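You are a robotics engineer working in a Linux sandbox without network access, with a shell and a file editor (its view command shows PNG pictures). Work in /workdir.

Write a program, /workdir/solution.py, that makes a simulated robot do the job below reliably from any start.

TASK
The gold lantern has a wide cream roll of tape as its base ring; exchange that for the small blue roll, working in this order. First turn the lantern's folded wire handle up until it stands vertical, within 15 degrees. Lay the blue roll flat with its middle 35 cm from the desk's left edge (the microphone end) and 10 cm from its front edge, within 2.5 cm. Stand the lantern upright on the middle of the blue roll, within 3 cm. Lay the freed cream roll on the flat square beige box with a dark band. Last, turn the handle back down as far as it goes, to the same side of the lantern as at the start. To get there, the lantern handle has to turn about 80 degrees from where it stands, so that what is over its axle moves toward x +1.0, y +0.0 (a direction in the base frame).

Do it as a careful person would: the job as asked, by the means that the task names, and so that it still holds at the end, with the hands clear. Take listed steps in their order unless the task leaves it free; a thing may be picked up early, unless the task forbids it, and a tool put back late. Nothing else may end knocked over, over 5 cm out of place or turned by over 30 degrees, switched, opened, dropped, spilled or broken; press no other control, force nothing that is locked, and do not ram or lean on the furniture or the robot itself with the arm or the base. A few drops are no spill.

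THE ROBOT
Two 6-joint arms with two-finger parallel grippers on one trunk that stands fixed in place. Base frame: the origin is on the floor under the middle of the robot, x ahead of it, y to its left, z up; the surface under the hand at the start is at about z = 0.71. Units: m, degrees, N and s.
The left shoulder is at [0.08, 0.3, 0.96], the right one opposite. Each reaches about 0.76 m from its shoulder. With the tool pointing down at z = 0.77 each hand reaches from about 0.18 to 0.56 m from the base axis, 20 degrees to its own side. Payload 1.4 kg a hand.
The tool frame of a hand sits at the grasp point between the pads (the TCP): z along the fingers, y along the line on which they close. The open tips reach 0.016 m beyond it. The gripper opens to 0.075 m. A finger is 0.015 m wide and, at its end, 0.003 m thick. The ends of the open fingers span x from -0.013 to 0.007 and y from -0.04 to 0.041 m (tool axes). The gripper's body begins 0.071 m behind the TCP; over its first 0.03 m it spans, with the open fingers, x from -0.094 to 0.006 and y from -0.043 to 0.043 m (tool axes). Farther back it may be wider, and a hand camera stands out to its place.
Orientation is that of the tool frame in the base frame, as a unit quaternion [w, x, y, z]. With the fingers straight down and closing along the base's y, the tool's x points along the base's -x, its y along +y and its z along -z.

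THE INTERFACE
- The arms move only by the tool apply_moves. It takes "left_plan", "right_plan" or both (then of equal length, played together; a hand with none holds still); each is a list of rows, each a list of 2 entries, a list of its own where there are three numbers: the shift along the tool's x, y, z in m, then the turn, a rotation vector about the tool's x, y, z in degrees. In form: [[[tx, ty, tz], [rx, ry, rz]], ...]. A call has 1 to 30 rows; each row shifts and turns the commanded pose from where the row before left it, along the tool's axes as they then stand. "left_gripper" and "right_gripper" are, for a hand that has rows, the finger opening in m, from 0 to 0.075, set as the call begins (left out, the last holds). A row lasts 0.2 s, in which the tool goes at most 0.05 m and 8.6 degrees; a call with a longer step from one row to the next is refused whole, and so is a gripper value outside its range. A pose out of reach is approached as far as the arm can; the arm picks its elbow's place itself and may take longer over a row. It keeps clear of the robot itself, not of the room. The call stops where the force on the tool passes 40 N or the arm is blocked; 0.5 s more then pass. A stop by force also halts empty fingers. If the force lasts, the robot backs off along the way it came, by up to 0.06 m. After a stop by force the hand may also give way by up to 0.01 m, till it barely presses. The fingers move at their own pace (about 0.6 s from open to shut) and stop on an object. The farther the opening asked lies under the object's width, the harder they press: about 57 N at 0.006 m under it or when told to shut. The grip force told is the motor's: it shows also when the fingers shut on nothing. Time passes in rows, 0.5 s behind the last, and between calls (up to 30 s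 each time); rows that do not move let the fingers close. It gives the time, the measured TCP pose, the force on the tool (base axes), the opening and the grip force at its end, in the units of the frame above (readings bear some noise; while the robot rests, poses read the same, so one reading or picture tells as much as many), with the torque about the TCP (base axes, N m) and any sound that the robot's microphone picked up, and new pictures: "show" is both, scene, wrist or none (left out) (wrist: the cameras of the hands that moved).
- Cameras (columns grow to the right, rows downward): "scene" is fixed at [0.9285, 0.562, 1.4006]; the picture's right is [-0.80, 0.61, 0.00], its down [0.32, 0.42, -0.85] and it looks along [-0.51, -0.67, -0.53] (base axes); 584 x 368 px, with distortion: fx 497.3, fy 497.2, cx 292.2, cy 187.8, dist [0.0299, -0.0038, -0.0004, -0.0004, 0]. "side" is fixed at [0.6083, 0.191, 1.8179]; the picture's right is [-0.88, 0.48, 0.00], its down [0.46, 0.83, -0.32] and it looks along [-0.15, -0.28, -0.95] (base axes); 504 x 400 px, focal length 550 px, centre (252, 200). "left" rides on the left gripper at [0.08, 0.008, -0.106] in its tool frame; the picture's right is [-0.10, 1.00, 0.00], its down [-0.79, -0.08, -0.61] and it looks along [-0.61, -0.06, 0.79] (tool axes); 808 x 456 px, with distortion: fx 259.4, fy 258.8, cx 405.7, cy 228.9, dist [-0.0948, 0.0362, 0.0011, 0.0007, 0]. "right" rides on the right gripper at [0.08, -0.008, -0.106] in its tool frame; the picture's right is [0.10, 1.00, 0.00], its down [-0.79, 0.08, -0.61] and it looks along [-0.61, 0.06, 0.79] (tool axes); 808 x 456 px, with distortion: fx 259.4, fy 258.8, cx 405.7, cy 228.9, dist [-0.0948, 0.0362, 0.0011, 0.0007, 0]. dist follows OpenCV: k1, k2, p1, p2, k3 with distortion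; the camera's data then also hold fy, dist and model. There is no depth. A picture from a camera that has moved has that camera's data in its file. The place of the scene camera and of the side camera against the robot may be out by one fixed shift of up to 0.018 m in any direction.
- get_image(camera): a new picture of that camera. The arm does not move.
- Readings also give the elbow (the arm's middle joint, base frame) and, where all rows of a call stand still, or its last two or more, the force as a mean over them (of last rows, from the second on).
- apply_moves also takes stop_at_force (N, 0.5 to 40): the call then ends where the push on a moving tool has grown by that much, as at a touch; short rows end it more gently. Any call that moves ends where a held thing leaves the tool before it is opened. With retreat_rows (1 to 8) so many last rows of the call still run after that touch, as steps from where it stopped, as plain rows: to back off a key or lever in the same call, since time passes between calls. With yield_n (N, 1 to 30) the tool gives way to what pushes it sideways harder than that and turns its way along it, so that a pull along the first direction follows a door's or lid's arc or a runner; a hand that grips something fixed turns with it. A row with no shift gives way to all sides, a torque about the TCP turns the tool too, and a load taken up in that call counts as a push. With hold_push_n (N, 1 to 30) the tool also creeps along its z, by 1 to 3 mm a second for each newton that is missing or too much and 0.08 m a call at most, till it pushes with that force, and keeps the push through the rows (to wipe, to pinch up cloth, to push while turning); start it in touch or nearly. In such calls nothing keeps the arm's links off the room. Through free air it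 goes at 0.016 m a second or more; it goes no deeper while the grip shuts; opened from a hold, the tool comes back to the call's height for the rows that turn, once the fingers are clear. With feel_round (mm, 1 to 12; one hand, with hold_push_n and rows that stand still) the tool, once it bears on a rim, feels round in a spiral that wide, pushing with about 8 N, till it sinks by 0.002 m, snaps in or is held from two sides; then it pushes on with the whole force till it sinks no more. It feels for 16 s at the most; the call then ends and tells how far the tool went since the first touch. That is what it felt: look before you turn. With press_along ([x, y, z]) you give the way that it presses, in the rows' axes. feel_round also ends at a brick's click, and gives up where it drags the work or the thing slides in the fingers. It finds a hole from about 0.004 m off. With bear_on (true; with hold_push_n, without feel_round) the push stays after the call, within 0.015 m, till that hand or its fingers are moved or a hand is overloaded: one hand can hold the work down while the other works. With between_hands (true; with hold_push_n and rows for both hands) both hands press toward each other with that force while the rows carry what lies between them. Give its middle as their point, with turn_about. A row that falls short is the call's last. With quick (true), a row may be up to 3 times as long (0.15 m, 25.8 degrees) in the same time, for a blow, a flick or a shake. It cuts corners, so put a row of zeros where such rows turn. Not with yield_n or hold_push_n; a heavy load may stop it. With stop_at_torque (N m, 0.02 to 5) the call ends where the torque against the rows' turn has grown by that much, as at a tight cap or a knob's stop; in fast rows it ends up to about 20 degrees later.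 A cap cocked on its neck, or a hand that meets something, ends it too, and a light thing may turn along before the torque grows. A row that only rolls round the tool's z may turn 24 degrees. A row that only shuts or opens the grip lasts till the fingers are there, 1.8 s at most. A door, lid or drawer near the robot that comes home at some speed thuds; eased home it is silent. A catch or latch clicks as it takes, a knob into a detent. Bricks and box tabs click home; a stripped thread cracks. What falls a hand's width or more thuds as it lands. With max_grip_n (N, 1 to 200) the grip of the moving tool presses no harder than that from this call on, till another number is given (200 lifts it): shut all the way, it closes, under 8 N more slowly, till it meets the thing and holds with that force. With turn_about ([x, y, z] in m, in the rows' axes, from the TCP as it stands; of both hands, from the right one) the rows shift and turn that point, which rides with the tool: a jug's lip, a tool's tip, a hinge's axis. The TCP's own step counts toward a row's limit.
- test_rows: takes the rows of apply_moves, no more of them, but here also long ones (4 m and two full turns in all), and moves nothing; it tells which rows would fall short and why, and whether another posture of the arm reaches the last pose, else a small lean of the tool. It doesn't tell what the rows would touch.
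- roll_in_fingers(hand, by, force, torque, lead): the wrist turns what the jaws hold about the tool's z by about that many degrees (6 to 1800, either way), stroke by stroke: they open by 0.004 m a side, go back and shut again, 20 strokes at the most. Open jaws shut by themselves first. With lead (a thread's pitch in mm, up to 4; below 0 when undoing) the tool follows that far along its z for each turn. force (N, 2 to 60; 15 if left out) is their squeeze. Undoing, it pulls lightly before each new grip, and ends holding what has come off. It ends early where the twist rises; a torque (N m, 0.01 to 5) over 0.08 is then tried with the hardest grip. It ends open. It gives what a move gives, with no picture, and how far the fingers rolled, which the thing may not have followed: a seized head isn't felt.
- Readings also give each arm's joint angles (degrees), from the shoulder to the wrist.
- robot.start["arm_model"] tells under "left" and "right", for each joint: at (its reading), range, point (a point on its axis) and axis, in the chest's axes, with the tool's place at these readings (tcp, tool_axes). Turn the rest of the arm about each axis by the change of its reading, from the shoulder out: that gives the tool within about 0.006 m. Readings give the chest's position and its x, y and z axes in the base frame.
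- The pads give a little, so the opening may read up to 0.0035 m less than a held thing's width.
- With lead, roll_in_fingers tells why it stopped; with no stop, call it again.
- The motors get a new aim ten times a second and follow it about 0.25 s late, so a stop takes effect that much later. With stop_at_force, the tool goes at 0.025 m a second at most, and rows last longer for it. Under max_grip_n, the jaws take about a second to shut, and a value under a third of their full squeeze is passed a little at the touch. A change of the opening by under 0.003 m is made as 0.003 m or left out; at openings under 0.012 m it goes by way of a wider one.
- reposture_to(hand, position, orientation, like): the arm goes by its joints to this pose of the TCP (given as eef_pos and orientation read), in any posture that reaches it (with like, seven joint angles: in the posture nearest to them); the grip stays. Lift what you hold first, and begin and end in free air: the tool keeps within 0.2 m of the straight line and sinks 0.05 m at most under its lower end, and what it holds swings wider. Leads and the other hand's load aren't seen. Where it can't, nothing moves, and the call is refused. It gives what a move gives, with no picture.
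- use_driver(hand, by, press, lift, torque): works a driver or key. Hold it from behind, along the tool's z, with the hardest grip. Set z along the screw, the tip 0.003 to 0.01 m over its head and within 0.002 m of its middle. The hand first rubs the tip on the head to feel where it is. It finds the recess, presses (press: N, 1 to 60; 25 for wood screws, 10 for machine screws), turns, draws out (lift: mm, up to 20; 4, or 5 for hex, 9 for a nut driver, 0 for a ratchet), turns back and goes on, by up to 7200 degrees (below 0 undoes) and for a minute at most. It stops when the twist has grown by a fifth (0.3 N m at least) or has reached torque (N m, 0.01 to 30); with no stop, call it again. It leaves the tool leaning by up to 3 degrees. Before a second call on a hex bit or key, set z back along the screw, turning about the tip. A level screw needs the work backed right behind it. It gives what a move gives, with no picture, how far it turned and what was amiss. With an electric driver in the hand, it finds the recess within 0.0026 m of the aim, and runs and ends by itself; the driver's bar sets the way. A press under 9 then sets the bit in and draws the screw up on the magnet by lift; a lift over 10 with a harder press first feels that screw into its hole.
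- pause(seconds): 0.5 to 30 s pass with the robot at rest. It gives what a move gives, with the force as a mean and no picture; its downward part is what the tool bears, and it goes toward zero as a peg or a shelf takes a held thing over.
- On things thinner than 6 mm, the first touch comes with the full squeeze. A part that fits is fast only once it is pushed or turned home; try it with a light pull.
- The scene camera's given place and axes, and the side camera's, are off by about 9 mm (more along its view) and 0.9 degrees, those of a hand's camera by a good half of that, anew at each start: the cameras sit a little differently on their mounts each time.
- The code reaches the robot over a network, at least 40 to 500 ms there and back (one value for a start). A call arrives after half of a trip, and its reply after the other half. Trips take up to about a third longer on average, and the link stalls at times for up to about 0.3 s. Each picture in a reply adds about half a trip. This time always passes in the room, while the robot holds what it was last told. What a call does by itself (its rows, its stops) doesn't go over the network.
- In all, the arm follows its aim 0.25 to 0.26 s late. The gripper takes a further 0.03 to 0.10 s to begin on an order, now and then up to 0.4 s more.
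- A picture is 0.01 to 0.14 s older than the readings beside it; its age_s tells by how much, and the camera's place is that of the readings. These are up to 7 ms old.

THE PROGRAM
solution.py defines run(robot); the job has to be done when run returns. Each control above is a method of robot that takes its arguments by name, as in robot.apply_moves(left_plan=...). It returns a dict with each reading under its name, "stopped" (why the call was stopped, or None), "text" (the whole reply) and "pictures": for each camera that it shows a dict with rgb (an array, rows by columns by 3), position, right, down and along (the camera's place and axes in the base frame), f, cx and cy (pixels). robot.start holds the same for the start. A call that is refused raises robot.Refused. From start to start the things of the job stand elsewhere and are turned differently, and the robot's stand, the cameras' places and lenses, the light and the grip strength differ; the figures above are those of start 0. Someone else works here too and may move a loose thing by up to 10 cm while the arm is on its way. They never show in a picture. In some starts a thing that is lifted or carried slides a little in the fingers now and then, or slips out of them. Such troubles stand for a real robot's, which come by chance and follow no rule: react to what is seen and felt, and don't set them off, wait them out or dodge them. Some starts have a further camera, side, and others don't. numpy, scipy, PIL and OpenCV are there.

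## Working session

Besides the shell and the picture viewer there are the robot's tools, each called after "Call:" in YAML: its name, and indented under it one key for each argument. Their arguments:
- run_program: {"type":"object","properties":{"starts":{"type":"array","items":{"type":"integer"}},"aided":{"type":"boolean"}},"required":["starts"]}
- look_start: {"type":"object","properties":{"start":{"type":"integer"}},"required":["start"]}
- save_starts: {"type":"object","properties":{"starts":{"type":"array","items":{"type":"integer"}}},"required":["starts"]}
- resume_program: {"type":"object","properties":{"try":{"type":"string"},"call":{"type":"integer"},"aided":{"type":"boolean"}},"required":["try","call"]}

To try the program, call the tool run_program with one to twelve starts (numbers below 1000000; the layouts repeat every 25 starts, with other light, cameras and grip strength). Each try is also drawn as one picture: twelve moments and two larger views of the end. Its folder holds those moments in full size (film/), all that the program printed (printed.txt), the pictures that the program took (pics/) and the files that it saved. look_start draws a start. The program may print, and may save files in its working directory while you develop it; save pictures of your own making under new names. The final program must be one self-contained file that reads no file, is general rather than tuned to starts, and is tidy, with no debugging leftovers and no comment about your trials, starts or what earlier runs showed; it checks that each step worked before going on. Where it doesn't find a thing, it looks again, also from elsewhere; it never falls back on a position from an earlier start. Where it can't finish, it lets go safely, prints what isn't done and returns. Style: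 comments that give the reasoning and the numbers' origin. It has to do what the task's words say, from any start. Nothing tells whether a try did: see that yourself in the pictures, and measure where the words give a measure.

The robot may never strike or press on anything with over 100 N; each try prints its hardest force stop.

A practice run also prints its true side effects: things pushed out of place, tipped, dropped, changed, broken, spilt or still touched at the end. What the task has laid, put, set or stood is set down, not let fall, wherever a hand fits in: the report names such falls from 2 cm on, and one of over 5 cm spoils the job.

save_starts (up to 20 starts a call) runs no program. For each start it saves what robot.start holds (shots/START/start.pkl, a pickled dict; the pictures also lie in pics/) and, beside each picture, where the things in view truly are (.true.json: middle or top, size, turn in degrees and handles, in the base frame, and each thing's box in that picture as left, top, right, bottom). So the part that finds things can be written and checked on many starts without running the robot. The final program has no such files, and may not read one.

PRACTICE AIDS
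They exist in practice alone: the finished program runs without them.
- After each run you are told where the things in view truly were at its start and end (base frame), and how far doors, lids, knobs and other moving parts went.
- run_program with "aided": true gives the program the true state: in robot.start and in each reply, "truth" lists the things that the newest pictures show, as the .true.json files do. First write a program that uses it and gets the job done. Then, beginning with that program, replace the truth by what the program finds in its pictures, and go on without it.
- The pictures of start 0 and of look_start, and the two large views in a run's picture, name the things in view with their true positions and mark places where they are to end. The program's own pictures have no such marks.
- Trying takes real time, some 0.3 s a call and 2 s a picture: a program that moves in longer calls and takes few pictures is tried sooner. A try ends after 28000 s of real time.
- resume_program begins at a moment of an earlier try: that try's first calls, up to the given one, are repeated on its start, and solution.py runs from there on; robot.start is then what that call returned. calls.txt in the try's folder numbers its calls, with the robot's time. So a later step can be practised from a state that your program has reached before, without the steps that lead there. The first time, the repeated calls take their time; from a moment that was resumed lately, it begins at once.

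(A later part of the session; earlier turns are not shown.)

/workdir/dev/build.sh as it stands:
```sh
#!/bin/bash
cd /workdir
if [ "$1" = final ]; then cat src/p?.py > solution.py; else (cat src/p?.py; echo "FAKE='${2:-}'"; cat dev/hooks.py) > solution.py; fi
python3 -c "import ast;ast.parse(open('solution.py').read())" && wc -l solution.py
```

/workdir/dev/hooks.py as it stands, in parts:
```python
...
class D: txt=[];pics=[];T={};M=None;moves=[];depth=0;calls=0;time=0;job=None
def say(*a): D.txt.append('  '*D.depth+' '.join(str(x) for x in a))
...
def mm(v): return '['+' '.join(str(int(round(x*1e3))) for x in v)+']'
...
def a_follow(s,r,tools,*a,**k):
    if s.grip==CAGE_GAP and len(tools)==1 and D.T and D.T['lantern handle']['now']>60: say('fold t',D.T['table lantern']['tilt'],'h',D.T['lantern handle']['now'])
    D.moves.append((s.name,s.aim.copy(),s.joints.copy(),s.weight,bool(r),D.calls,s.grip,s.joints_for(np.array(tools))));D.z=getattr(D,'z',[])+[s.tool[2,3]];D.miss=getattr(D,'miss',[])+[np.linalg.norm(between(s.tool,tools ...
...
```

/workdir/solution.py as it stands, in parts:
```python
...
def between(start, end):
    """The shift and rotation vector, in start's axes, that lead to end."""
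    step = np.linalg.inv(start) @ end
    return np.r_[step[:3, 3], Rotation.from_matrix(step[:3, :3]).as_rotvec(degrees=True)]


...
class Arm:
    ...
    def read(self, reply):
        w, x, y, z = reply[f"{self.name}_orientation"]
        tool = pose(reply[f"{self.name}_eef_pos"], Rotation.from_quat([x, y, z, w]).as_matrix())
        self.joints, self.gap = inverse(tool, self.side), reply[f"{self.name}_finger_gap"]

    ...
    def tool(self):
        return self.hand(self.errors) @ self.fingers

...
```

Call:
run_program:
  starts: [210,211,212,213,214,215,216,217]

```text
start 210: the program ran to its end; ended at 237 s after 146 calls; force stops 0; side effects: none; picture: runs/021_start210/film.png
truly, at the start (base frame, m): lantern handle middle [0.358, -0.12, 0.787], turned to 80.0 degrees (shut -80.0, open 80.0); insulating tape middle [0.387, -0.238, 0.722], turned 11.0 degrees; desk left side top [0.47, 0.12, 0.71], turned -90.0 degrees; table lantern middle [0.45, -0.12, 0.805], turned -90.0 degrees; masking tape middle [0.45, -0.12, 0.725], turned -90.0 degrees; sealed box of bass strings middle [0.57, -0.372, 0.72], turned -33.0 degrees; microphone mute button middle [0.471, 0.241, 0.893], slid to -0.0 (shut 0.0, open 0.002); microphone middle [0.464, 0.224, 0.86], turned to -0.0 degrees (shut -10.0, open 45.0); microphone arm middle [0.485, 0.346, 0.813], turned to 0.0 degrees (shut -50.0, open 15.0); microphone forearm middle [0.556, 0.34, 0.884], turned to -0.0 degrees (shut -40.0, open 60.0); lantern dial middle [0.45, -0.12, 0.876], turned to 120.0 degrees (shut 0.0, open 180.0); felt desk mat middle [0.513, -0.342, 0.711], turned -90.0 degrees; headset middle [0.55, 0.485, 0.801], turned -90.0 degrees; small monitor middle [0.728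, -0.318, 0.846], turned to -0.0 degrees (shut 0.0, open 20.0); palm pad middle [0.429, -0.59, 0.72]; steel tumbler middle [0.661, 0.106, 0.796], turned -90.0 degrees
truly, at the end (base frame, m): lantern handle middle [0.357, 0.049, 0.778], turned to 80.0 degrees (shut -80.0, open 80.0); insulating tape middle [0.441, 0.082, 0.719], turned 64.0 degrees; desk left side top [0.47, 0.12, 0.71], turned -90.0 degrees; table lantern middle [0.441, 0.086, 0.796], turned -66.0 degrees; masking tape middle [0.572, -0.37, 0.739], turned -92.0 degrees; sealed box of bass strings middle [0.57, -0.372, 0.72], turned -33.0 degrees; microphone mute button middle [0.471, 0.241, 0.893], slid to -0.0 (shut 0.0, open 0.002); microphone arm middle [0.485, 0.346, 0.813], turned to 0.0 degrees (shut -50.0, open 15.0); microphone forearm middle [0.556, 0.34, 0.884], turned to -0.0 degrees (shut -40.0, open 60.0); microphone middle [0.464, 0.224, 0.86], turned to -0.0 degrees (shut -10.0, open 45.0); lantern dial middle [0.441, 0.086, 0.867], turned to 120.0 degrees (shut 0.0, open 180.0); headset middle [0.55, 0.485, 0.801], turned -90.0 degrees; felt desk mat middle [0.513, -0.342, 0.711], turned -90.0 degrees; small monitor middle [0.728, -0.318, 0.846], turned to -0.0 degrees (shut 0.0, open 20.0)
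truly, parts that move: lantern handle turns from -80 (shut) to 80 (open) degrees: 80 at the start, -1.9 to 80 on the way, 80 at the end; microphone mute button slides from 0 (shut) to 2 (open) mm: -0 at the start, -0 to -0 on the way, -0 at the end; microphone turns from -10 (shut) to 45 (open) degrees: -0 at the start, -0 to -0 on the way, -0 at the end; microphone arm turns from -50 (shut) to 15 (open) degrees: 0 at the start, 0 to 0 on the way, 0 at the end; microphone forearm turns from -40 (shut) to 60 (open) degrees: -0 at the start, -0 to -0 on the way, -0 at the end; lantern dial turns from 0 (shut) to 180 (open) degrees: 120 at the start, 120 to 120 on the way, 120 at the end; small monitor turns from 0 (shut) to 20 (open) degrees: -0 at the start, -0 to -0 on the way, -0 at the end; thumb ball turns from 0 (shut) to 360 (open) degrees: -0 at the start, -0 to -0 on the way, -0 at the end

start 211: the program ran to its end; ended at 269 s after 170 calls; force stops 0; side effects: none; picture: runs/021_start211/film.png
truly, at the start (base frame, m): lantern handle middle [0.308, -0.12, 0.787], turned to 80.0 degrees (shut -80.0, open 80.0); insulating tape middle [0.37, -0.308, 0.722], turned 111.0 degrees; desk left side top [0.42, 0.12, 0.71], turned -90.0 degrees; table lantern middle [0.4, -0.12, 0.805], turned -90.0 degrees; masking tape middle [0.4, -0.12, 0.725], turned -90.0 degrees; sealed box of bass strings middle [0.488, -0.311, 0.72], turned -10.0 degrees; microphone mute button middle [0.421, 0.241, 0.893], slid to -0.0 (shut 0.0, open 0.002); microphone middle [0.414, 0.224, 0.86], turned to -0.0 degrees (shut -10.0, open 45.0); microphone arm middle [0.435, 0.346, 0.813], turned to 0.0 degrees (shut -50.0, open 15.0); lantern dial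 middle [0.4, -0.12, 0.876], turned to 120.0 degrees (shut 0.0, open 180.0); felt desk mat middle [0.463, -0.342, 0.711], turned -90.0 degrees; microphone forearm middle [0.506, 0.34, 0.884], turned to -0.0 degrees (shut -40.0, open 60.0); small monitor middle [0.678, -0.318, 0.846], turned to -0.0 degrees (shut 0.0, open 20.0); headset middle [0.5, 0.485, 0.801], turned -90.0 degrees; thumb ball middle [0.497, -0.569, 0.74], turned to -0.0 degrees (shut 0.0, open 360.0); small monitor stand middle [0.7, -0.318, 0.756], turned -90.0 degrees
truly, at the end (base frame, m): lantern handle middle [0.3, 0.046, 0.783], turned to 76.8 degrees (shut -80.0, open 80.0); insulating tape middle [0.387, 0.076, 0.719], turned 150.0 degrees; desk left side top [0.42, 0.12, 0.71], turned -90.0 degrees; table lantern middle [0.386, 0.075, 0.796], turned -71.0 degrees; masking tape middle [0.493, -0.309, 0.739], turned -91.0 degrees; sealed box of bass strings middle [0.488, -0.311, 0.72], turned -10.0 degrees; microphone mute button middle [0.421, 0.241, 0.893], slid to -0.0 (shut 0.0, open 0.002); microphone forearm middle [0.506, 0.34, 0.884], turned to -0.0 degrees (shut -40.0, open 60.0); microphone arm middle [0.435, 0.346, 0.813], turned to 0.0 degrees (shut -50.0, open 15.0); microphone middle [0.414, 0.224, 0.86], turned to -0.0 degrees (shut -10.0, open 45.0); lantern dial middle [0.386, 0.075, 0.867], turned to 120.0 degrees (shut 0.0, open 180.0); headset middle [0.5, 0.485, 0.801], turned -90.0 degrees; felt desk mat middle [0.463, -0.342, 0.711], turned -90.0 degrees; small monitor middle [0.678, -0.318, 0.846], turned to -0.0 degrees (shut 0.0, open 20.0); brown phone middle [0.657, -0.059, 0.828], turned 1.0 degrees
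truly, parts that move: lantern handle turns from -80 (shut) to 80 (open) degrees: 80 at the start, 0.1 to 80 on the way, 76.8 at the end; microphone mute button slides from 0 (shut) to 2 (open) mm: -0 at the start, -0 to -0 on the way, -0 at the end; microphone turns from -10 (shut) to 45 (open) degrees: -0 at the start, -0 to -0 on the way, -0 at the end; microphone arm turns from -50 (shut) to 15 (open) degrees: 0 at the start, 0 to 0 on the way, 0 at the end; lantern dial turns from 0 (shut) to 180 (open) degrees: 120 at the start, 120 to 120 on the way, 120 at the end; microphone forearm turns from -40 (shut) to 60 (open) degrees: -0 at the start, -0 to -0 on the way, -0 at the end; small monitor turns from 0 (shut) to 20 (open) degrees: -0 at the start, -0 to -0 on the way, -0 at the end; thumb ball turns from 0 (shut) to 360 (open) degrees: -0 at the start, -0 to -0 on the way, -0 at the end

start 212: the program ran to its end; ended at 254 s after 137 calls; force stops 0; side effects: none; picture: runs/021_start212/film.png
truly, at the start (base frame, m): lantern handle middle [0.358, -0.12, 0.787], turned to 80.0 degrees (shut -80.0, open 80.0); insulating tape middle [0.382, -0.392, 0.722], turned -46.0 degrees; desk left side top [0.47, 0.12, 0.71], turned -90.0 degrees; table lantern middle [0.45, -0.12, 0.805], turned -90.0 degrees; masking tape middle [0.45, -0.12, 0.725], turned -90.0 degrees; sealed box of bass strings middle [0.596, -0.378, 0.72], turned 72.0 degrees; microphone mute button middle [0.471, 0.241, 0.893], slid to -0.0 (shut 0.0, open 0.002); microphone middle [0.464, 0.224, 0.86], turned to -0.0 degrees (shut -10.0, open 45.0); microphone arm middle [0.485, 0.346, 0.813], turned to 0.0 degrees (shut -50.0, open 15.0); microphone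 forearm middle [0.556, 0.34, 0.884], turned to -0.0 degrees (shut -40.0, open 60.0); lantern dial middle [0.45, -0.12, 0.876], turned to 120.0 degrees (shut 0.0, open 180.0); felt desk mat middle [0.513, -0.342, 0.711], turned -90.0 degrees; headset middle [0.55, 0.485, 0.801], turned -90.0 degrees; small monitor middle [0.728, -0.318, 0.846], turned to -0.0 degrees (shut 0.0, open 20.0); palm pad middle [0.429, -0.59, 0.72]; thumb ball middle [0.547, -0.569, 0.74], turned to -0.0 degrees (shut 0.0, open 360.0)
truly, at the end (base frame, m): lantern handle middle [0.349, 0.05, 0.778], turned to 80.0 degrees (shut -80.0, open 80.0); insulating tape middle [0.44, 0.083, 0.719], turned 4.0 degrees; desk left side top [0.47, 0.12, 0.71], turned -90.0 degrees; table lantern middle [0.435, 0.083, 0.796], turned -69.0 degrees; masking tape middle [0.596, -0.376, 0.739], turned -92.0 degrees; sealed box of bass strings middle [0.596, -0.378, 0.72], turned 72.0 degrees; microphone mute button middle [0.471, 0.241, 0.893], slid to -0.0 (shut 0.0, open 0.002); microphone arm middle [0.485, 0.346, 0.813], turned to 0.0 degrees (shut -50.0, open 15.0); microphone forearm middle [0.556, 0.34, 0.884], turned to -0.0 degrees (shut -40.0, open 60.0); microphone middle [0.464, 0.224, 0.86], turned to -0.0 degrees (shut -10.0, open 45.0); lantern dial middle [0.435, 0.083, 0.867], turned to 120.0 degrees (shut 0.0, open 180.0); headset middle [0.55, 0.485, 0.801], turned -90.0 degrees; felt desk mat middle [0.513, -0.342, 0.711], turned -90.0 degrees; small monitor middle [0.728, -0.318, 0.846], turned to -0.0 degrees (shut 0.0, open 20.0)
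truly, parts that move: lantern handle turns from -80 (shut) to 80 (open) degrees: 80 at the start, 0.1 to 80 on the way, 80 at the end; microphone mute button slides from 0 (shut) to 2 (open) mm: -0 at the start, -0 to -0 on the way, -0 at the end; microphone turns from -10 (shut) to 45 (open) degrees: -0 at the start, -0 to -0 on the way, -0 at the end; microphone arm turns from -50 (shut) to 15 (open) degrees: 0 at the start, 0 to 0 on the way, 0 at the end; microphone forearm turns from -40 (shut) to 60 (open) degrees: -0 at the start, -0 to -0 on the way, -0 at the end; lantern dial turns from 0 (shut) to 180 (open) degrees: 120 at the start, 120 to 120 on the way, 120 at the end; small monitor turns from 0 (shut) to 20 (open) degrees: -0 at the start, -0 to -0 on the way, -0 at the end; thumb ball turns from 0 (shut) to 360 (open) degrees: -0 at the start, -0 to -0 on the way, -0 at the end

start 213: the program ran to its end; ended at 239 s after 142 calls; force stops 0; side effects: none; picture: runs/021_start213/film.png
truly, at the start (base frame, m): lantern handle middle [0.358, -0.12, 0.787], turned to 80.0 degrees (shut -80.0, open 80.0); insulating tape middle [0.477, -0.272, 0.722], turned -167.0 degrees; desk left side top [0.47, 0.12, 0.71], turned -90.0 degrees; table lantern middle [0.45, -0.12, 0.805], turned -90.0 degrees; masking tape middle [0.45, -0.12, 0.725], turned -90.0 degrees; sealed box of bass strings middle [0.589, -0.221, 0.72], turned -174.0 degrees; microphone mute button middle [0.471, 0.241, 0.893], slid to -0.0 (shut 0.0, open 0.002); microphone middle [0.464, 0.224, 0.86], turned to -0.0 degrees (shut -10.0, open 45.0); microphone arm middle [0.485, 0.346, 0.813], turned to 0.0 degrees (shut -50.0, open 15.0); microphone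 forearm middle [0.556, 0.34, 0.884], turned to -0.0 degrees (shut -40.0, open 60.0); lantern dial middle [0.45, -0.12, 0.876], turned to 120.0 degrees (shut 0.0, open 180.0); felt desk mat middle [0.513, -0.342, 0.711], turned -90.0 degrees; headset middle [0.55, 0.485, 0.801], turned -90.0 degrees; small monitor middle [0.728, -0.318, 0.846], turned to -0.0 degrees (shut 0.0, open 20.0); palm pad middle [0.429, -0.59, 0.72]; steel tumbler middle [0.661, 0.106, 0.796], turned -90.0 degrees
truly, at the end (base frame, m): lantern handle middle [0.354, 0.054, 0.778], turned to 80.0 degrees (shut -80.0, open 80.0); insulating tape middle [0.444, 0.088, 0.719], turned -117.0 degrees; desk left side top [0.47, 0.12, 0.71], turned -90.0 degrees; table lantern middle [0.441, 0.085, 0.796], turned -70.0 degrees; masking tape middle [0.591, -0.22, 0.739], turned -91.0 degrees; sealed box of bass strings middle [0.589, -0.221, 0.72], turned -174.0 degrees; microphone mute button middle [0.471, 0.241, 0.893], slid to -0.0 (shut 0.0, open 0.002); microphone arm middle [0.485, 0.346, 0.813], turned to 0.0 degrees (shut -50.0, open 15.0); microphone forearm middle [0.556, 0.34, 0.884], turned to -0.0 degrees (shut -40.0, open 60.0); microphone middle [0.464, 0.224, 0.86], turned to -0.0 degrees (shut -10.0, open 45.0); lantern dial middle [0.441, 0.085, 0.867], turned to 120.0 degrees (shut 0.0, open 180.0); headset middle [0.55, 0.485, 0.801], turned -90.0 degrees; felt desk mat middle [0.513, -0.342, 0.711], turned -90.0 degrees; small monitor middle [0.728, -0.318, 0.846], turned to -0.0 degrees (shut 0.0, open 20.0)
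truly, parts that move: lantern handle turns from -80 (shut) to 80 (open) degrees: 80 at the start, -1.1 to 80 on the way, 80 at the end; microphone mute button slides from 0 (shut) to 2 (open) mm: -0 at the start, -0 to -0 on the way, -0 at the end; microphone turns from -10 (shut) to 45 (open) degrees: -0 at the start, -0 to -0 on the way, -0 at the end; microphone arm turns from -50 (shut) to 15 (open) degrees: 0 at the start, 0 to 0 on the way, 0 at the end; microphone forearm turns from -40 (shut) to 60 (open) degrees: -0 at the start, -0 to -0 on the way, -0 at the end; lantern dial turns from 0 (shut) to 180 (open) degrees: 120 at the start, 120 to 120 on the way, 120 at the end; small monitor turns from 0 (shut) to 20 (open) degrees: -0 at the start, -0 to -0 on the way, -0 at the end; thumb ball turns from 0 (shut) to 360 (open) degrees: -0 at the start, -0 to -0 on the way, -0 at the end

start 214: the program ran to its end; ended at 253 s after 144 calls; force stops 0; side effects: none; picture: runs/021_start214/film.png
truly, at the start (base frame, m): lantern handle middle [0.358, -0.12, 0.787], turned to 80.0 degrees (shut -80.0, open 80.0); insulating tape middle [0.397, -0.337, 0.722], turned 46.0 degrees; desk left side top [0.47, 0.12, 0.71], turned -90.0 degrees; table lantern middle [0.45, -0.12, 0.805], turned -90.0 degrees; masking tape middle [0.45, -0.12, 0.725], turned -90.0 degrees; sealed box of bass strings middle [0.554, -0.371, 0.72], turned -6.0 degrees; microphone mute button middle [0.471, 0.241, 0.893], slid to -0.0 (shut 0.0, open 0.002); microphone middle [0.464, 0.224, 0.86], turned to -0.0 degrees (shut -10.0, open 45.0); microphone arm middle [0.485, 0.346, 0.813], turned to 0.0 degrees (shut -50.0, open 15.0); microphone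 forearm middle [0.556, 0.34, 0.884], turned to -0.0 degrees (shut -40.0, open 60.0); lantern dial middle [0.45, -0.12, 0.876], turned to 120.0 degrees (shut 0.0, open 180.0); felt desk mat middle [0.513, -0.342, 0.711], turned -90.0 degrees; headset middle [0.55, 0.485, 0.801], turned -90.0 degrees; small monitor middle [0.728, -0.318, 0.846], turned to -0.0 degrees (shut 0.0, open 20.0); palm pad middle [0.429, -0.59, 0.72]; thumb ball middle [0.547, -0.569, 0.74], turned to -0.0 degrees (shut 0.0, open 360.0)
truly, at the end (base frame, m): lantern handle middle [0.352, 0.055, 0.778], turned to 80.0 degrees (shut -80.0, open 80.0); insulating tape middle [0.441, 0.088, 0.719], turned 95.0 degrees; desk left side top [0.47, 0.12, 0.71], turned -90.0 degrees; table lantern middle [0.438, 0.087, 0.796], turned -70.0 degrees; masking tape middle [0.557, -0.369, 0.739], turned -91.0 degrees; sealed box of bass strings middle [0.554, -0.371, 0.72], turned -6.0 degrees; microphone mute button middle [0.471, 0.241, 0.893], slid to -0.0 (shut 0.0, open 0.002); microphone arm middle [0.485, 0.346, 0.813], turned to 0.0 degrees (shut -50.0, open 15.0); microphone forearm middle [0.556, 0.34, 0.884], turned to -0.0 degrees (shut -40.0, open 60.0); microphone middle [0.464, 0.224, 0.86], turned to -0.0 degrees (shut -10.0, open 45.0); lantern dial middle [0.438, 0.087, 0.867], turned to 120.0 degrees (shut 0.0, open 180.0); felt desk mat middle [0.513, -0.342, 0.711], turned -90.0 degrees; headset middle [0.55, 0.485, 0.801], turned -90.0 degrees; small monitor middle [0.728, -0.318, 0.846], turned to -0.0 degrees (shut 0.0, open 20.0)
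truly, parts that move: lantern handle turns from -80 (shut) to 80 (open) degrees: 80 at the start, -0.9 to 80 on the way, 80 at the end; microphone mute button slides from 0 (shut) to 2 (open) mm: -0 at the start, -0 to -0 on the way, -0 at the end; microphone turns from -10 (shut) to 45 (open) degrees: -0 at the start, -0 to -0 on the way, -0 at the end; microphone arm turns from -50 (shut) to 15 (open) degrees: 0 at the start, 0 to 0 on the way, 0 at the end; microphone forearm turns from -40 (shut) to 60 (open) degrees: -0 at the start, -0 to -0 on the way, -0 at the end; lantern dial turns from 0 (shut) to 180 (open) degrees: 120 at the start, 120 to 120 on the way, 120 at the end; small monitor turns from 0 (shut) to 20 (open) degrees: -0 at the start, -0 to -0 on the way, -0 at the end; thumb ball turns from 0 (shut) to 360 (open) degrees: -0 at the start, -0 to -0 on the way, -0 at the end

start 215: the program ran to its end; ended at 292 s after 160 calls; force stops 0; side effects: none; picture: runs/021_start215/film.png
truly, at the start (base frame, m): lantern handle middle [0.358, -0.12, 0.787], turned to 80.0 degrees (shut -80.0, open 80.0); insulating tape middle [0.412, -0.383, 0.722], turned 113.0 degrees; desk left side top [0.47, 0.12, 0.71], turned -90.0 degrees; table lantern middle [0.45, -0.12, 0.805], turned -90.0 degrees; masking tape middle [0.45, -0.12, 0.725], turned -90.0 degrees; sealed box of bass strings middle [0.597, -0.121, 0.72], turned -174.0 degrees; microphone mute button middle [0.471, 0.241, 0.893], slid to -0.0 (shut 0.0, open 0.002); microphone middle [0.464, 0.224, 0.86], turned to -0.0 degrees (shut -10.0, open 45.0); microphone arm middle [0.485, 0.346, 0.813], turned to 0.0 degrees (shut -50.0, open 15.0); microphone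 forearm middle [0.556, 0.34, 0.884], turned to -0.0 degrees (shut -40.0, open 60.0); lantern dial middle [0.45, -0.12, 0.876], turned to 120.0 degrees (shut 0.0, open 180.0); felt desk mat middle [0.513, -0.342, 0.711], turned -90.0 degrees; headset middle [0.55, 0.485, 0.801], turned -90.0 degrees; small monitor middle [0.728, -0.318, 0.846], turned to -0.0 degrees (shut 0.0, open 20.0); palm pad middle [0.429, -0.59, 0.72]; thumb ball middle [0.547, -0.569, 0.74], turned to -0.0 degrees (shut 0.0, open 360.0)
truly, at the end (base frame, m): lantern handle middle [0.348, 0.048, 0.778], turned to 80.0 degrees (shut -80.0, open 80.0); insulating tape middle [0.436, 0.082, 0.719], turned 151.0 degrees; desk left side top [0.47, 0.12, 0.71], turned -90.0 degrees; table lantern middle [0.435, 0.078, 0.796], turned -71.0 degrees; masking tape middle [0.602, -0.118, 0.739], turned -93.0 degrees; sealed box of bass strings middle [0.597, -0.121, 0.72], turned -174.0 degrees; microphone mute button middle [0.471, 0.241, 0.893], slid to -0.0 (shut 0.0, open 0.002); microphone arm middle [0.485, 0.346, 0.813], turned to 0.0 degrees (shut -50.0, open 15.0); microphone forearm middle [0.556, 0.34, 0.884], turned to -0.0 degrees (shut -40.0, open 60.0); microphone middle [0.464, 0.224, 0.86], turned to -0.0 degrees (shut -10.0, open 45.0); lantern dial middle [0.435, 0.078, 0.867], turned to 120.0 degrees (shut 0.0, open 180.0); felt desk mat middle [0.513, -0.342, 0.711], turned -90.0 degrees; headset middle [0.55, 0.485, 0.801], turned -90.0 degrees; small monitor middle [0.728, -0.318, 0.846], turned to -0.0 degrees (shut 0.0, open 20.0)
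truly, parts that move: lantern handle turns from -80 (shut) to 80 (open) degrees: 80 at the start, 0.2 to 80 on the way, 80 at the end; microphone mute button slides from 0 (shut) to 2 (open) mm: -0 at the start, -0 to -0 on the way, -0 at the end; microphone turns from -10 (shut) to 45 (open) degrees: -0 at the start, -0 to -0 on the way, -0 at the end; microphone arm turns from -50 (shut) to 15 (open) degrees: 0 at the start, 0 to 0 on the way, 0 at the end; microphone forearm turns from -40 (shut) to 60 (open) degrees: -0 at the start, -0 to -0 on the way, -0 at the end; lantern dial turns from 0 (shut) to 180 (open) degrees: 120 at the start, 120 to 120 on the way, 120 at the end; small monitor turns from 0 (shut) to 20 (open) degrees: -0 at the start, -0 to -0 on the way, -0 at the end; thumb ball turns from 0 (shut) to 360 (open) degrees: -0 at the start, -0 to -0 on the way, -0 at the end

start 216: the program ran to its end; ended at 232 s after 138 calls; force stops 0; side effects: none; picture: runs/021_start216/film.png
truly, at the start (base frame, m): lantern handle middle [0.358, -0.17, 0.787], turned to 80.0 degrees (shut -80.0, open 80.0); insulating tape middle [0.417, -0.452, 0.722], turned 78.0 degrees; desk left side top [0.47, 0.07, 0.71], turned -90.0 degrees; table lantern middle [0.45, -0.17, 0.805], turned -90.0 degrees; masking tape middle [0.45, -0.17, 0.725], turned -90.0 degrees; sealed box of bass strings middle [0.548, -0.374, 0.72], turned -115.0 degrees; microphone arm middle [0.485, 0.296, 0.813], turned to 0.0 degrees (shut -50.0, open 15.0); microphone mute button middle [0.471, 0.191, 0.893], slid to -0.0 (shut 0.0, open 0.002); lantern dial middle [0.45, -0.17, 0.876], turned to 120.0 degrees (shut 0.0, open 180.0); microphone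 middle [0.464, 0.174, 0.86], turned to -0.0 degrees (shut -10.0, open 45.0); microphone forearm middle [0.556, 0.29, 0.884], turned to -0.0 degrees (shut -40.0, open 60.0); felt desk mat middle [0.513, -0.392, 0.711], turned -90.0 degrees; headset middle [0.55, 0.435, 0.801], turned -90.0 degrees; small monitor middle [0.728, -0.368, 0.846], turned to -0.0 degrees (shut 0.0, open 20.0); brown phone middle [0.707, -0.109, 0.828], turned 1.0 degrees; steel tumbler middle [0.661, 0.056, 0.796], turned -90.0 degrees
truly, at the end (base frame, m): lantern handle middle [0.355, 0.0, 0.778], turned to 80.0 degrees (shut -80.0, open 80.0); insulating tape middle [0.442, 0.031, 0.719], turned 125.0 degrees; desk left side top [0.47, 0.07, 0.71], turned -90.0 degrees; table lantern middle [0.441, 0.031, 0.796], turned -70.0 degrees; masking tape middle [0.549, -0.371, 0.739], turned -90.0 degrees; sealed box of bass strings middle [0.548, -0.374, 0.72], turned -115.0 degrees; lantern dial middle [0.441, 0.031, 0.867], turned to 120.0 degrees (shut 0.0, open 180.0); microphone arm middle [0.485, 0.296, 0.813], turned to 0.0 degrees (shut -50.0, open 15.0); microphone mute button middle [0.471, 0.191, 0.893], slid to -0.0 (shut 0.0, open 0.002); microphone forearm middle [0.556, 0.29, 0.884], turned to -0.0 degrees (shut -40.0, open 60.0); microphone middle [0.464, 0.174, 0.86], turned to -0.0 degrees (shut -10.0, open 45.0); headset middle [0.55, 0.435, 0.801], turned -90.0 degrees; felt desk mat middle [0.513, -0.392, 0.711], turned -90.0 degrees; brown phone middle [0.707, -0.109, 0.828], turned 1.0 degrees
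truly, parts that move: lantern handle turns from -80 (shut) to 80 (open) degrees: 80 at the start, 0.1 to 80 on the way, 80 at the end; microphone arm turns from -50 (shut) to 15 (open) degrees: 0 at the start, 0 to 0 on the way, 0 at the end; microphone mute button slides from 0 (shut) to 2 (open) mm: -0 at the start, -0 to -0 on the way, -0 at the end; lantern dial turns from 0 (shut) to 180 (open) degrees: 120 at the start, 120 to 120 on the way, 120 at the end; microphone turns from -10 (shut) to 45 (open) degrees: -0 at the start, -0 to -0 on the way, -0 at the end; microphone forearm turns from -40 (shut) to 60 (open) degrees: -0 at the start, -0 to -0 on the way, -0 at the end; small monitor turns from 0 (shut) to 20 (open) degrees: -0 at the start, -0 to -0 on the way, -0 at the end; thumb ball turns from 0 (shut) to 360 (open) degrees: -0 at the start, -0 to -0 on the way, -0 at the end

start 217: the program ran to its end; ended at 254 s after 136 calls; force stops 0; side effects: none; picture: runs/021_start217/film.png
truly, at the start (base frame, m): lantern handle middle [0.358, -0.12, 0.787], turned to 80.0 degrees (shut -80.0, open 80.0); insulating tape middle [0.505, -0.398, 0.722], turned 87.0 degrees; desk left side top [0.47, 0.12, 0.71], turned -90.0 degrees; table lantern middle [0.45, -0.12, 0.805], turned -90.0 degrees; masking tape middle [0.45, -0.12, 0.725], turned -90.0 degrees; sealed box of bass strings middle [0.484, -0.269, 0.72], turned 98.0 degrees; microphone mute button middle [0.471, 0.241, 0.893], slid to -0.0 (shut 0.0, open 0.002); microphone middle [0.464, 0.224, 0.86], turned to -0.0 degrees (shut -10.0, open 45.0); microphone arm middle [0.485, 0.346, 0.813], turned to 0.0 degrees (shut -50.0, open 15.0); microphone forearm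 middle [0.556, 0.34, 0.884], turned to -0.0 degrees (shut -40.0, open 60.0); lantern dial middle [0.45, -0.12, 0.876], turned to 120.0 degrees (shut 0.0, open 180.0); felt desk mat middle [0.513, -0.342, 0.711], turned -90.0 degrees; headset middle [0.55, 0.485, 0.801], turned -90.0 degrees; palm pad middle [0.429, -0.59, 0.72]; small monitor middle [0.728, -0.318, 0.846], turned to -0.0 degrees (shut 0.0, open 20.0); steel tumbler middle [0.661, 0.106, 0.796], turned -90.0 degrees
truly, at the end (base frame, m): lantern handle middle [0.352, 0.047, 0.778], turned to 80.0 degrees (shut -80.0, open 80.0); insulating tape middle [0.442, 0.083, 0.719], turned 98.0 degrees; desk left side top [0.47, 0.12, 0.71], turned -90.0 degrees; table lantern middle [0.438, 0.079, 0.796], turned -70.0 degrees; masking tape middle [0.485, -0.266, 0.739], turned -92.0 degrees; sealed box of bass strings middle [0.484, -0.269, 0.72], turned 98.0 degrees; microphone mute button middle [0.471, 0.241, 0.893], slid to -0.0 (shut 0.0, open 0.002); microphone arm middle [0.485, 0.346, 0.813], turned to 0.0 degrees (shut -50.0, open 15.0); microphone forearm middle [0.556, 0.34, 0.884], turned to -0.0 degrees (shut -40.0, open 60.0); microphone middle [0.464, 0.224, 0.86], turned to -0.0 degrees (shut -10.0, open 45.0); lantern dial middle [0.438, 0.079, 0.867], turned to 120.0 degrees (shut 0.0, open 180.0); headset middle [0.55, 0.485, 0.801], turned -90.0 degrees; felt desk mat middle [0.513, -0.342, 0.711], turned -90.0 degrees; small monitor middle [0.728, -0.318, 0.846], turned to -0.0 degrees (shut 0.0, open 20.0)
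truly, parts that move: lantern handle turns from -80 (shut) to 80 (open) degrees: 80 at the start, -2.2 to 80 on the way, 80 at the end; microphone mute button slides from 0 (shut) to 2 (open) mm: -0 at the start, -0 to -0 on the way, -0 at the end; microphone turns from -10 (shut) to 45 (open) degrees: -0 at the start, -0 to -0 on the way, -0 at the end; microphone arm turns from -50 (shut) to 15 (open) degrees: 0 at the start, 0 to 0 on the way, 0 at the end; microphone forearm turns from -40 (shut) to 60 (open) degrees: -0 at the start, -0 to -0 on the way, -0 at the end; lantern dial turns from 0 (shut) to 180 (open) degrees: 120 at the start, 120 to 120 on the way, 120 at the end; small monitor turns from 0 (shut) to 20 (open) degrees: -0 at the start, -0 to -0 on the way, -0 at the end; thumb ball turns from 0 (shut) to 360 (open) degrees: -0 at the start, -0 to -0 on the way, -0 at the end
```

```bash
cd /workdir; cp solution.py dev/final_v1.py; python3 - <<'E'
h=open('dev/hooks.py').read()
h=h.replace("say('fold t',D.T['table lantern']['tilt'],'h',D.T['lantern handle']['now'])","say('fold t',D.T['table lantern']['tilt'],'h',D.T['lantern handle']['now'],'miss',mm(s.tool[:3,3]-tools[-1][:3,3]),between(tools[-1],s.tool)[3:].round(1))")
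open('dev/hooks.py','w').write(h)
E
dev/build.sh 0
```

```text
1449 solution.py
```

Call:
run_program:
  starts: [211]
  aided: true

```text
start 211: the program ran to its end; ended at 236 s after 144 calls; force stops 0; side effects: none; picture: runs/022_start211/film.png
truly, at the start (base frame, m): lantern handle middle [0.308, -0.12, 0.787], turned to 80.0 degrees (shut -80.0, open 80.0); insulating tape middle [0.37, -0.308, 0.722], turned 111.0 degrees; desk left side top [0.42, 0.12, 0.71], turned -90.0 degrees; table lantern middle [0.4, -0.12, 0.805], turned -90.0 degrees; masking tape middle [0.4, -0.12, 0.725], turned -90.0 degrees; sealed box of bass strings middle [0.488, -0.311, 0.72], turned -10.0 degrees; microphone mute button middle [0.421, 0.241, 0.893], slid to -0.0 (shut 0.0, open 0.002); microphone middle [0.414, 0.224, 0.86], turned to -0.0 degrees (shut -10.0, open 45.0); microphone arm middle [0.435, 0.346, 0.813], turned to 0.0 degrees (shut -50.0, open 15.0); lantern dial middle [0.4, -0.12, 0.876], turned to 120.0 degrees (shut 0.0, open 180.0); felt desk mat middle [0.463, -0.342, 0.711], turned -90.0 degrees; microphone forearm middle [0.506, 0.34, 0.884], turned to -0.0 degrees (shut -40.0, open 60.0); small monitor middle [0.678, -0.318, 0.846], turned to -0.0 degrees (shut 0.0, open 20.0); headset middle [0.5, 0.485, 0.801], turned -90.0 degrees; thumb ball middle [0.497, -0.569, 0.74], turned to -0.0 degrees (shut 0.0, open 360.0); small monitor stand middle [0.7, -0.318, 0.756], turned -90.0 degrees
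truly, at the end (base frame, m): lantern handle middle [0.299, 0.059, 0.778], turned to 80.0 degrees (shut -80.0, open 80.0); insulating tape middle [0.391, 0.082, 0.719], turned 122.0 degrees; desk left side top [0.42, 0.12, 0.71], turned -90.0 degrees; table lantern middle [0.388, 0.082, 0.796], turned -75.0 degrees; masking tape middle [0.494, -0.308, 0.739], turned -91.0 degrees; sealed box of bass strings middle [0.488, -0.311, 0.72], turned -10.0 degrees; microphone mute button middle [0.421, 0.241, 0.893], slid to -0.0 (shut 0.0, open 0.002); microphone forearm middle [0.506, 0.34, 0.884], turned to -0.0 degrees (shut -40.0, open 60.0); microphone arm middle [0.435, 0.346, 0.813], turned to 0.0 degrees (shut -50.0, open 15.0); microphone middle [0.414, 0.224, 0.86], turned to -0.0 degrees (shut -10.0, open 45.0); headset middle [0.5, 0.485, 0.801], turned -90.0 degrees; lantern dial middle [0.388, 0.082, 0.867], turned to 120.0 degrees (shut 0.0, open 180.0); felt desk mat middle [0.463, -0.342, 0.711], turned -90.0 degrees; small monitor middle [0.678, -0.318, 0.846], turned to -0.0 degrees (shut 0.0, open 20.0); brown phone middle [0.657, -0.059, 0.828], turned 1.0 degrees
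truly, parts that move: lantern handle turns from -80 (shut) to 80 (open) degrees: 80 at the start, -0.5 to 80 on the way, 80 at the end; microphone mute button slides from 0 (shut) to 2 (open) mm: -0 at the start, -0 to -0 on the way, -0 at the end; microphone turns from -10 (shut) to 45 (open) degrees: -0 at the start, -0 to -0 on the way, -0 at the end; microphone arm turns from -50 (shut) to 15 (open) degrees: 0 at the start, 0 to 0 on the way, 0 at the end; lantern dial turns from 0 (shut) to 180 (open) degrees: 120 at the start, 120 to 120 on the way, 120 at the end; microphone forearm turns from -40 (shut) to 60 (open) degrees: -0 at the start, -0 to -0 on the way, -0 at the end; small monitor turns from 0 (shut) to 20 (open) degrees: -0 at the start, -0 to -0 on the way, -0 at the end; thumb ball turns from 0 (shut) to 360 (open) degrees: -0 at the start, -0 to -0 on the way, -0 at the end
```

```bash
cd /workdir; awk '/>swing_handle 80/{f=1} f' runs/022_start211/log.txt | cut -c1-170; grep -E '^>|!!' runs/022_start211/log.txt | sed 's/ t[0-9.]*$//' | tr '\n' ';'
```

```text
>swing_handle 80.0 #125 t200.0
  fingers 16 0.77 [-9 -1 6] [-0.1  0.   0.2]
  route to [118 0 212] room [52 27 27] dev [14] cpu 1.4
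  pic29 r mat 5 jump[-1 1 0][-0.1 -0.1  0.1] tcp[118 0 210] q[ 25.  23. 119. -18. -64. -40.]
  lantern [101 76 19] err[5 2 0] tilt 0.8 yaw 14.5 h -0.1 sup [0.42 0.47 0.29] 0.77/0.66 true t0 y14 h0.1
  move [113 28 205] miss [3 0 3 3 2] 
  pic30 r mat 5 jump[1 0 0][ 0.1  0.1 -0.1] tcp[114 29 205] q[ 29.  26. 118. -24. -61. -35.]
  lantern [99 76 20] err[3 1 1] tilt 0.8 yaw 16.7 h -0.3 sup [0.24 0.38 0.31] 0.77/0.66 true t0 y14 h0.1
  move [110 53 199] miss [2] 
  grip 0.014 gap 0.0138 bl[100 74 0] cr[202 -316 17] bo[196 -319 3] la[97 74 19] yaw14 h0.1
  fold t 2 h 80.0 miss [0 1 -1] [-0.1 -0.1 -0.4]
  fold t 1 h 80.0 miss [1 1 -2] [-0.1  0.7 -0.2]
  grip 0.045 gap 0.0449 bl[99 74 0] cr[202 -316 17] bo[196 -319 3] la[96 74 19] yaw15 h80.0
= None bl[99 74 0] cr[202 -316 17] bo[196 -319 3] la[96 74 19] yaw15 h80.0
>find lantern #141 t228.1
  route to [35 12 261] room [31 31 58] dev [0] cpu 0.0
  pic31 r mat 67 jump[0 0 2][ 0.   0.2 -0.1] tcp[36 13 261] q[51. 29. 70. 66. -2. -5.]
  lantern [98 76 17] err[3 2 -2] tilt 0.5 yaw 14.6 h 80.5 sup [0.47 0.9  0.34] 0.77/0.58 true t0 y15 h80.0
>get_clear #143 t232.1
  >go_home #143 t232.1
    route to [43 -229 319] room [58 56 56] dev [0] cpu 0.0
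  = None bl[99 74 0] cr[202 -316 17] bo[196 -319 3] la[96 74 19] yaw15 h80.0
= None bl[99 74 0] cr[202 -316 17] bo[196 -319 3] la[96 74 19] yaw15 h80.0
END bl[99 74 0] cr[202 -316 17] bo[196 -319 3] la[96 74 19] yaw15 h80.0 left_edge 0.42100000000000004 calls 144 pics 32 cpu 29
>survey #0;>find lantern #10;>swing_handle 0 #12;>find lantern #31;>find blue #33;>move_roll blue #35;  !! moved insulating tape [-5 63 1] call 37;  !! moved insulating tape [-2 19 -1] call 38;>find blue #42;>move_roll blue #44;>find blue #69;>find lantern #71;>move_lantern blue #73;>find lantern #95;>find cream #97;>find box #99;>move_roll cream 0.02 #101;  !! moved masking tape [1 0 -6] call 119;>find cream #121;>find lantern #123;>swing_handle 80.0 #125;>find lantern #141;>get_clear #143;
```

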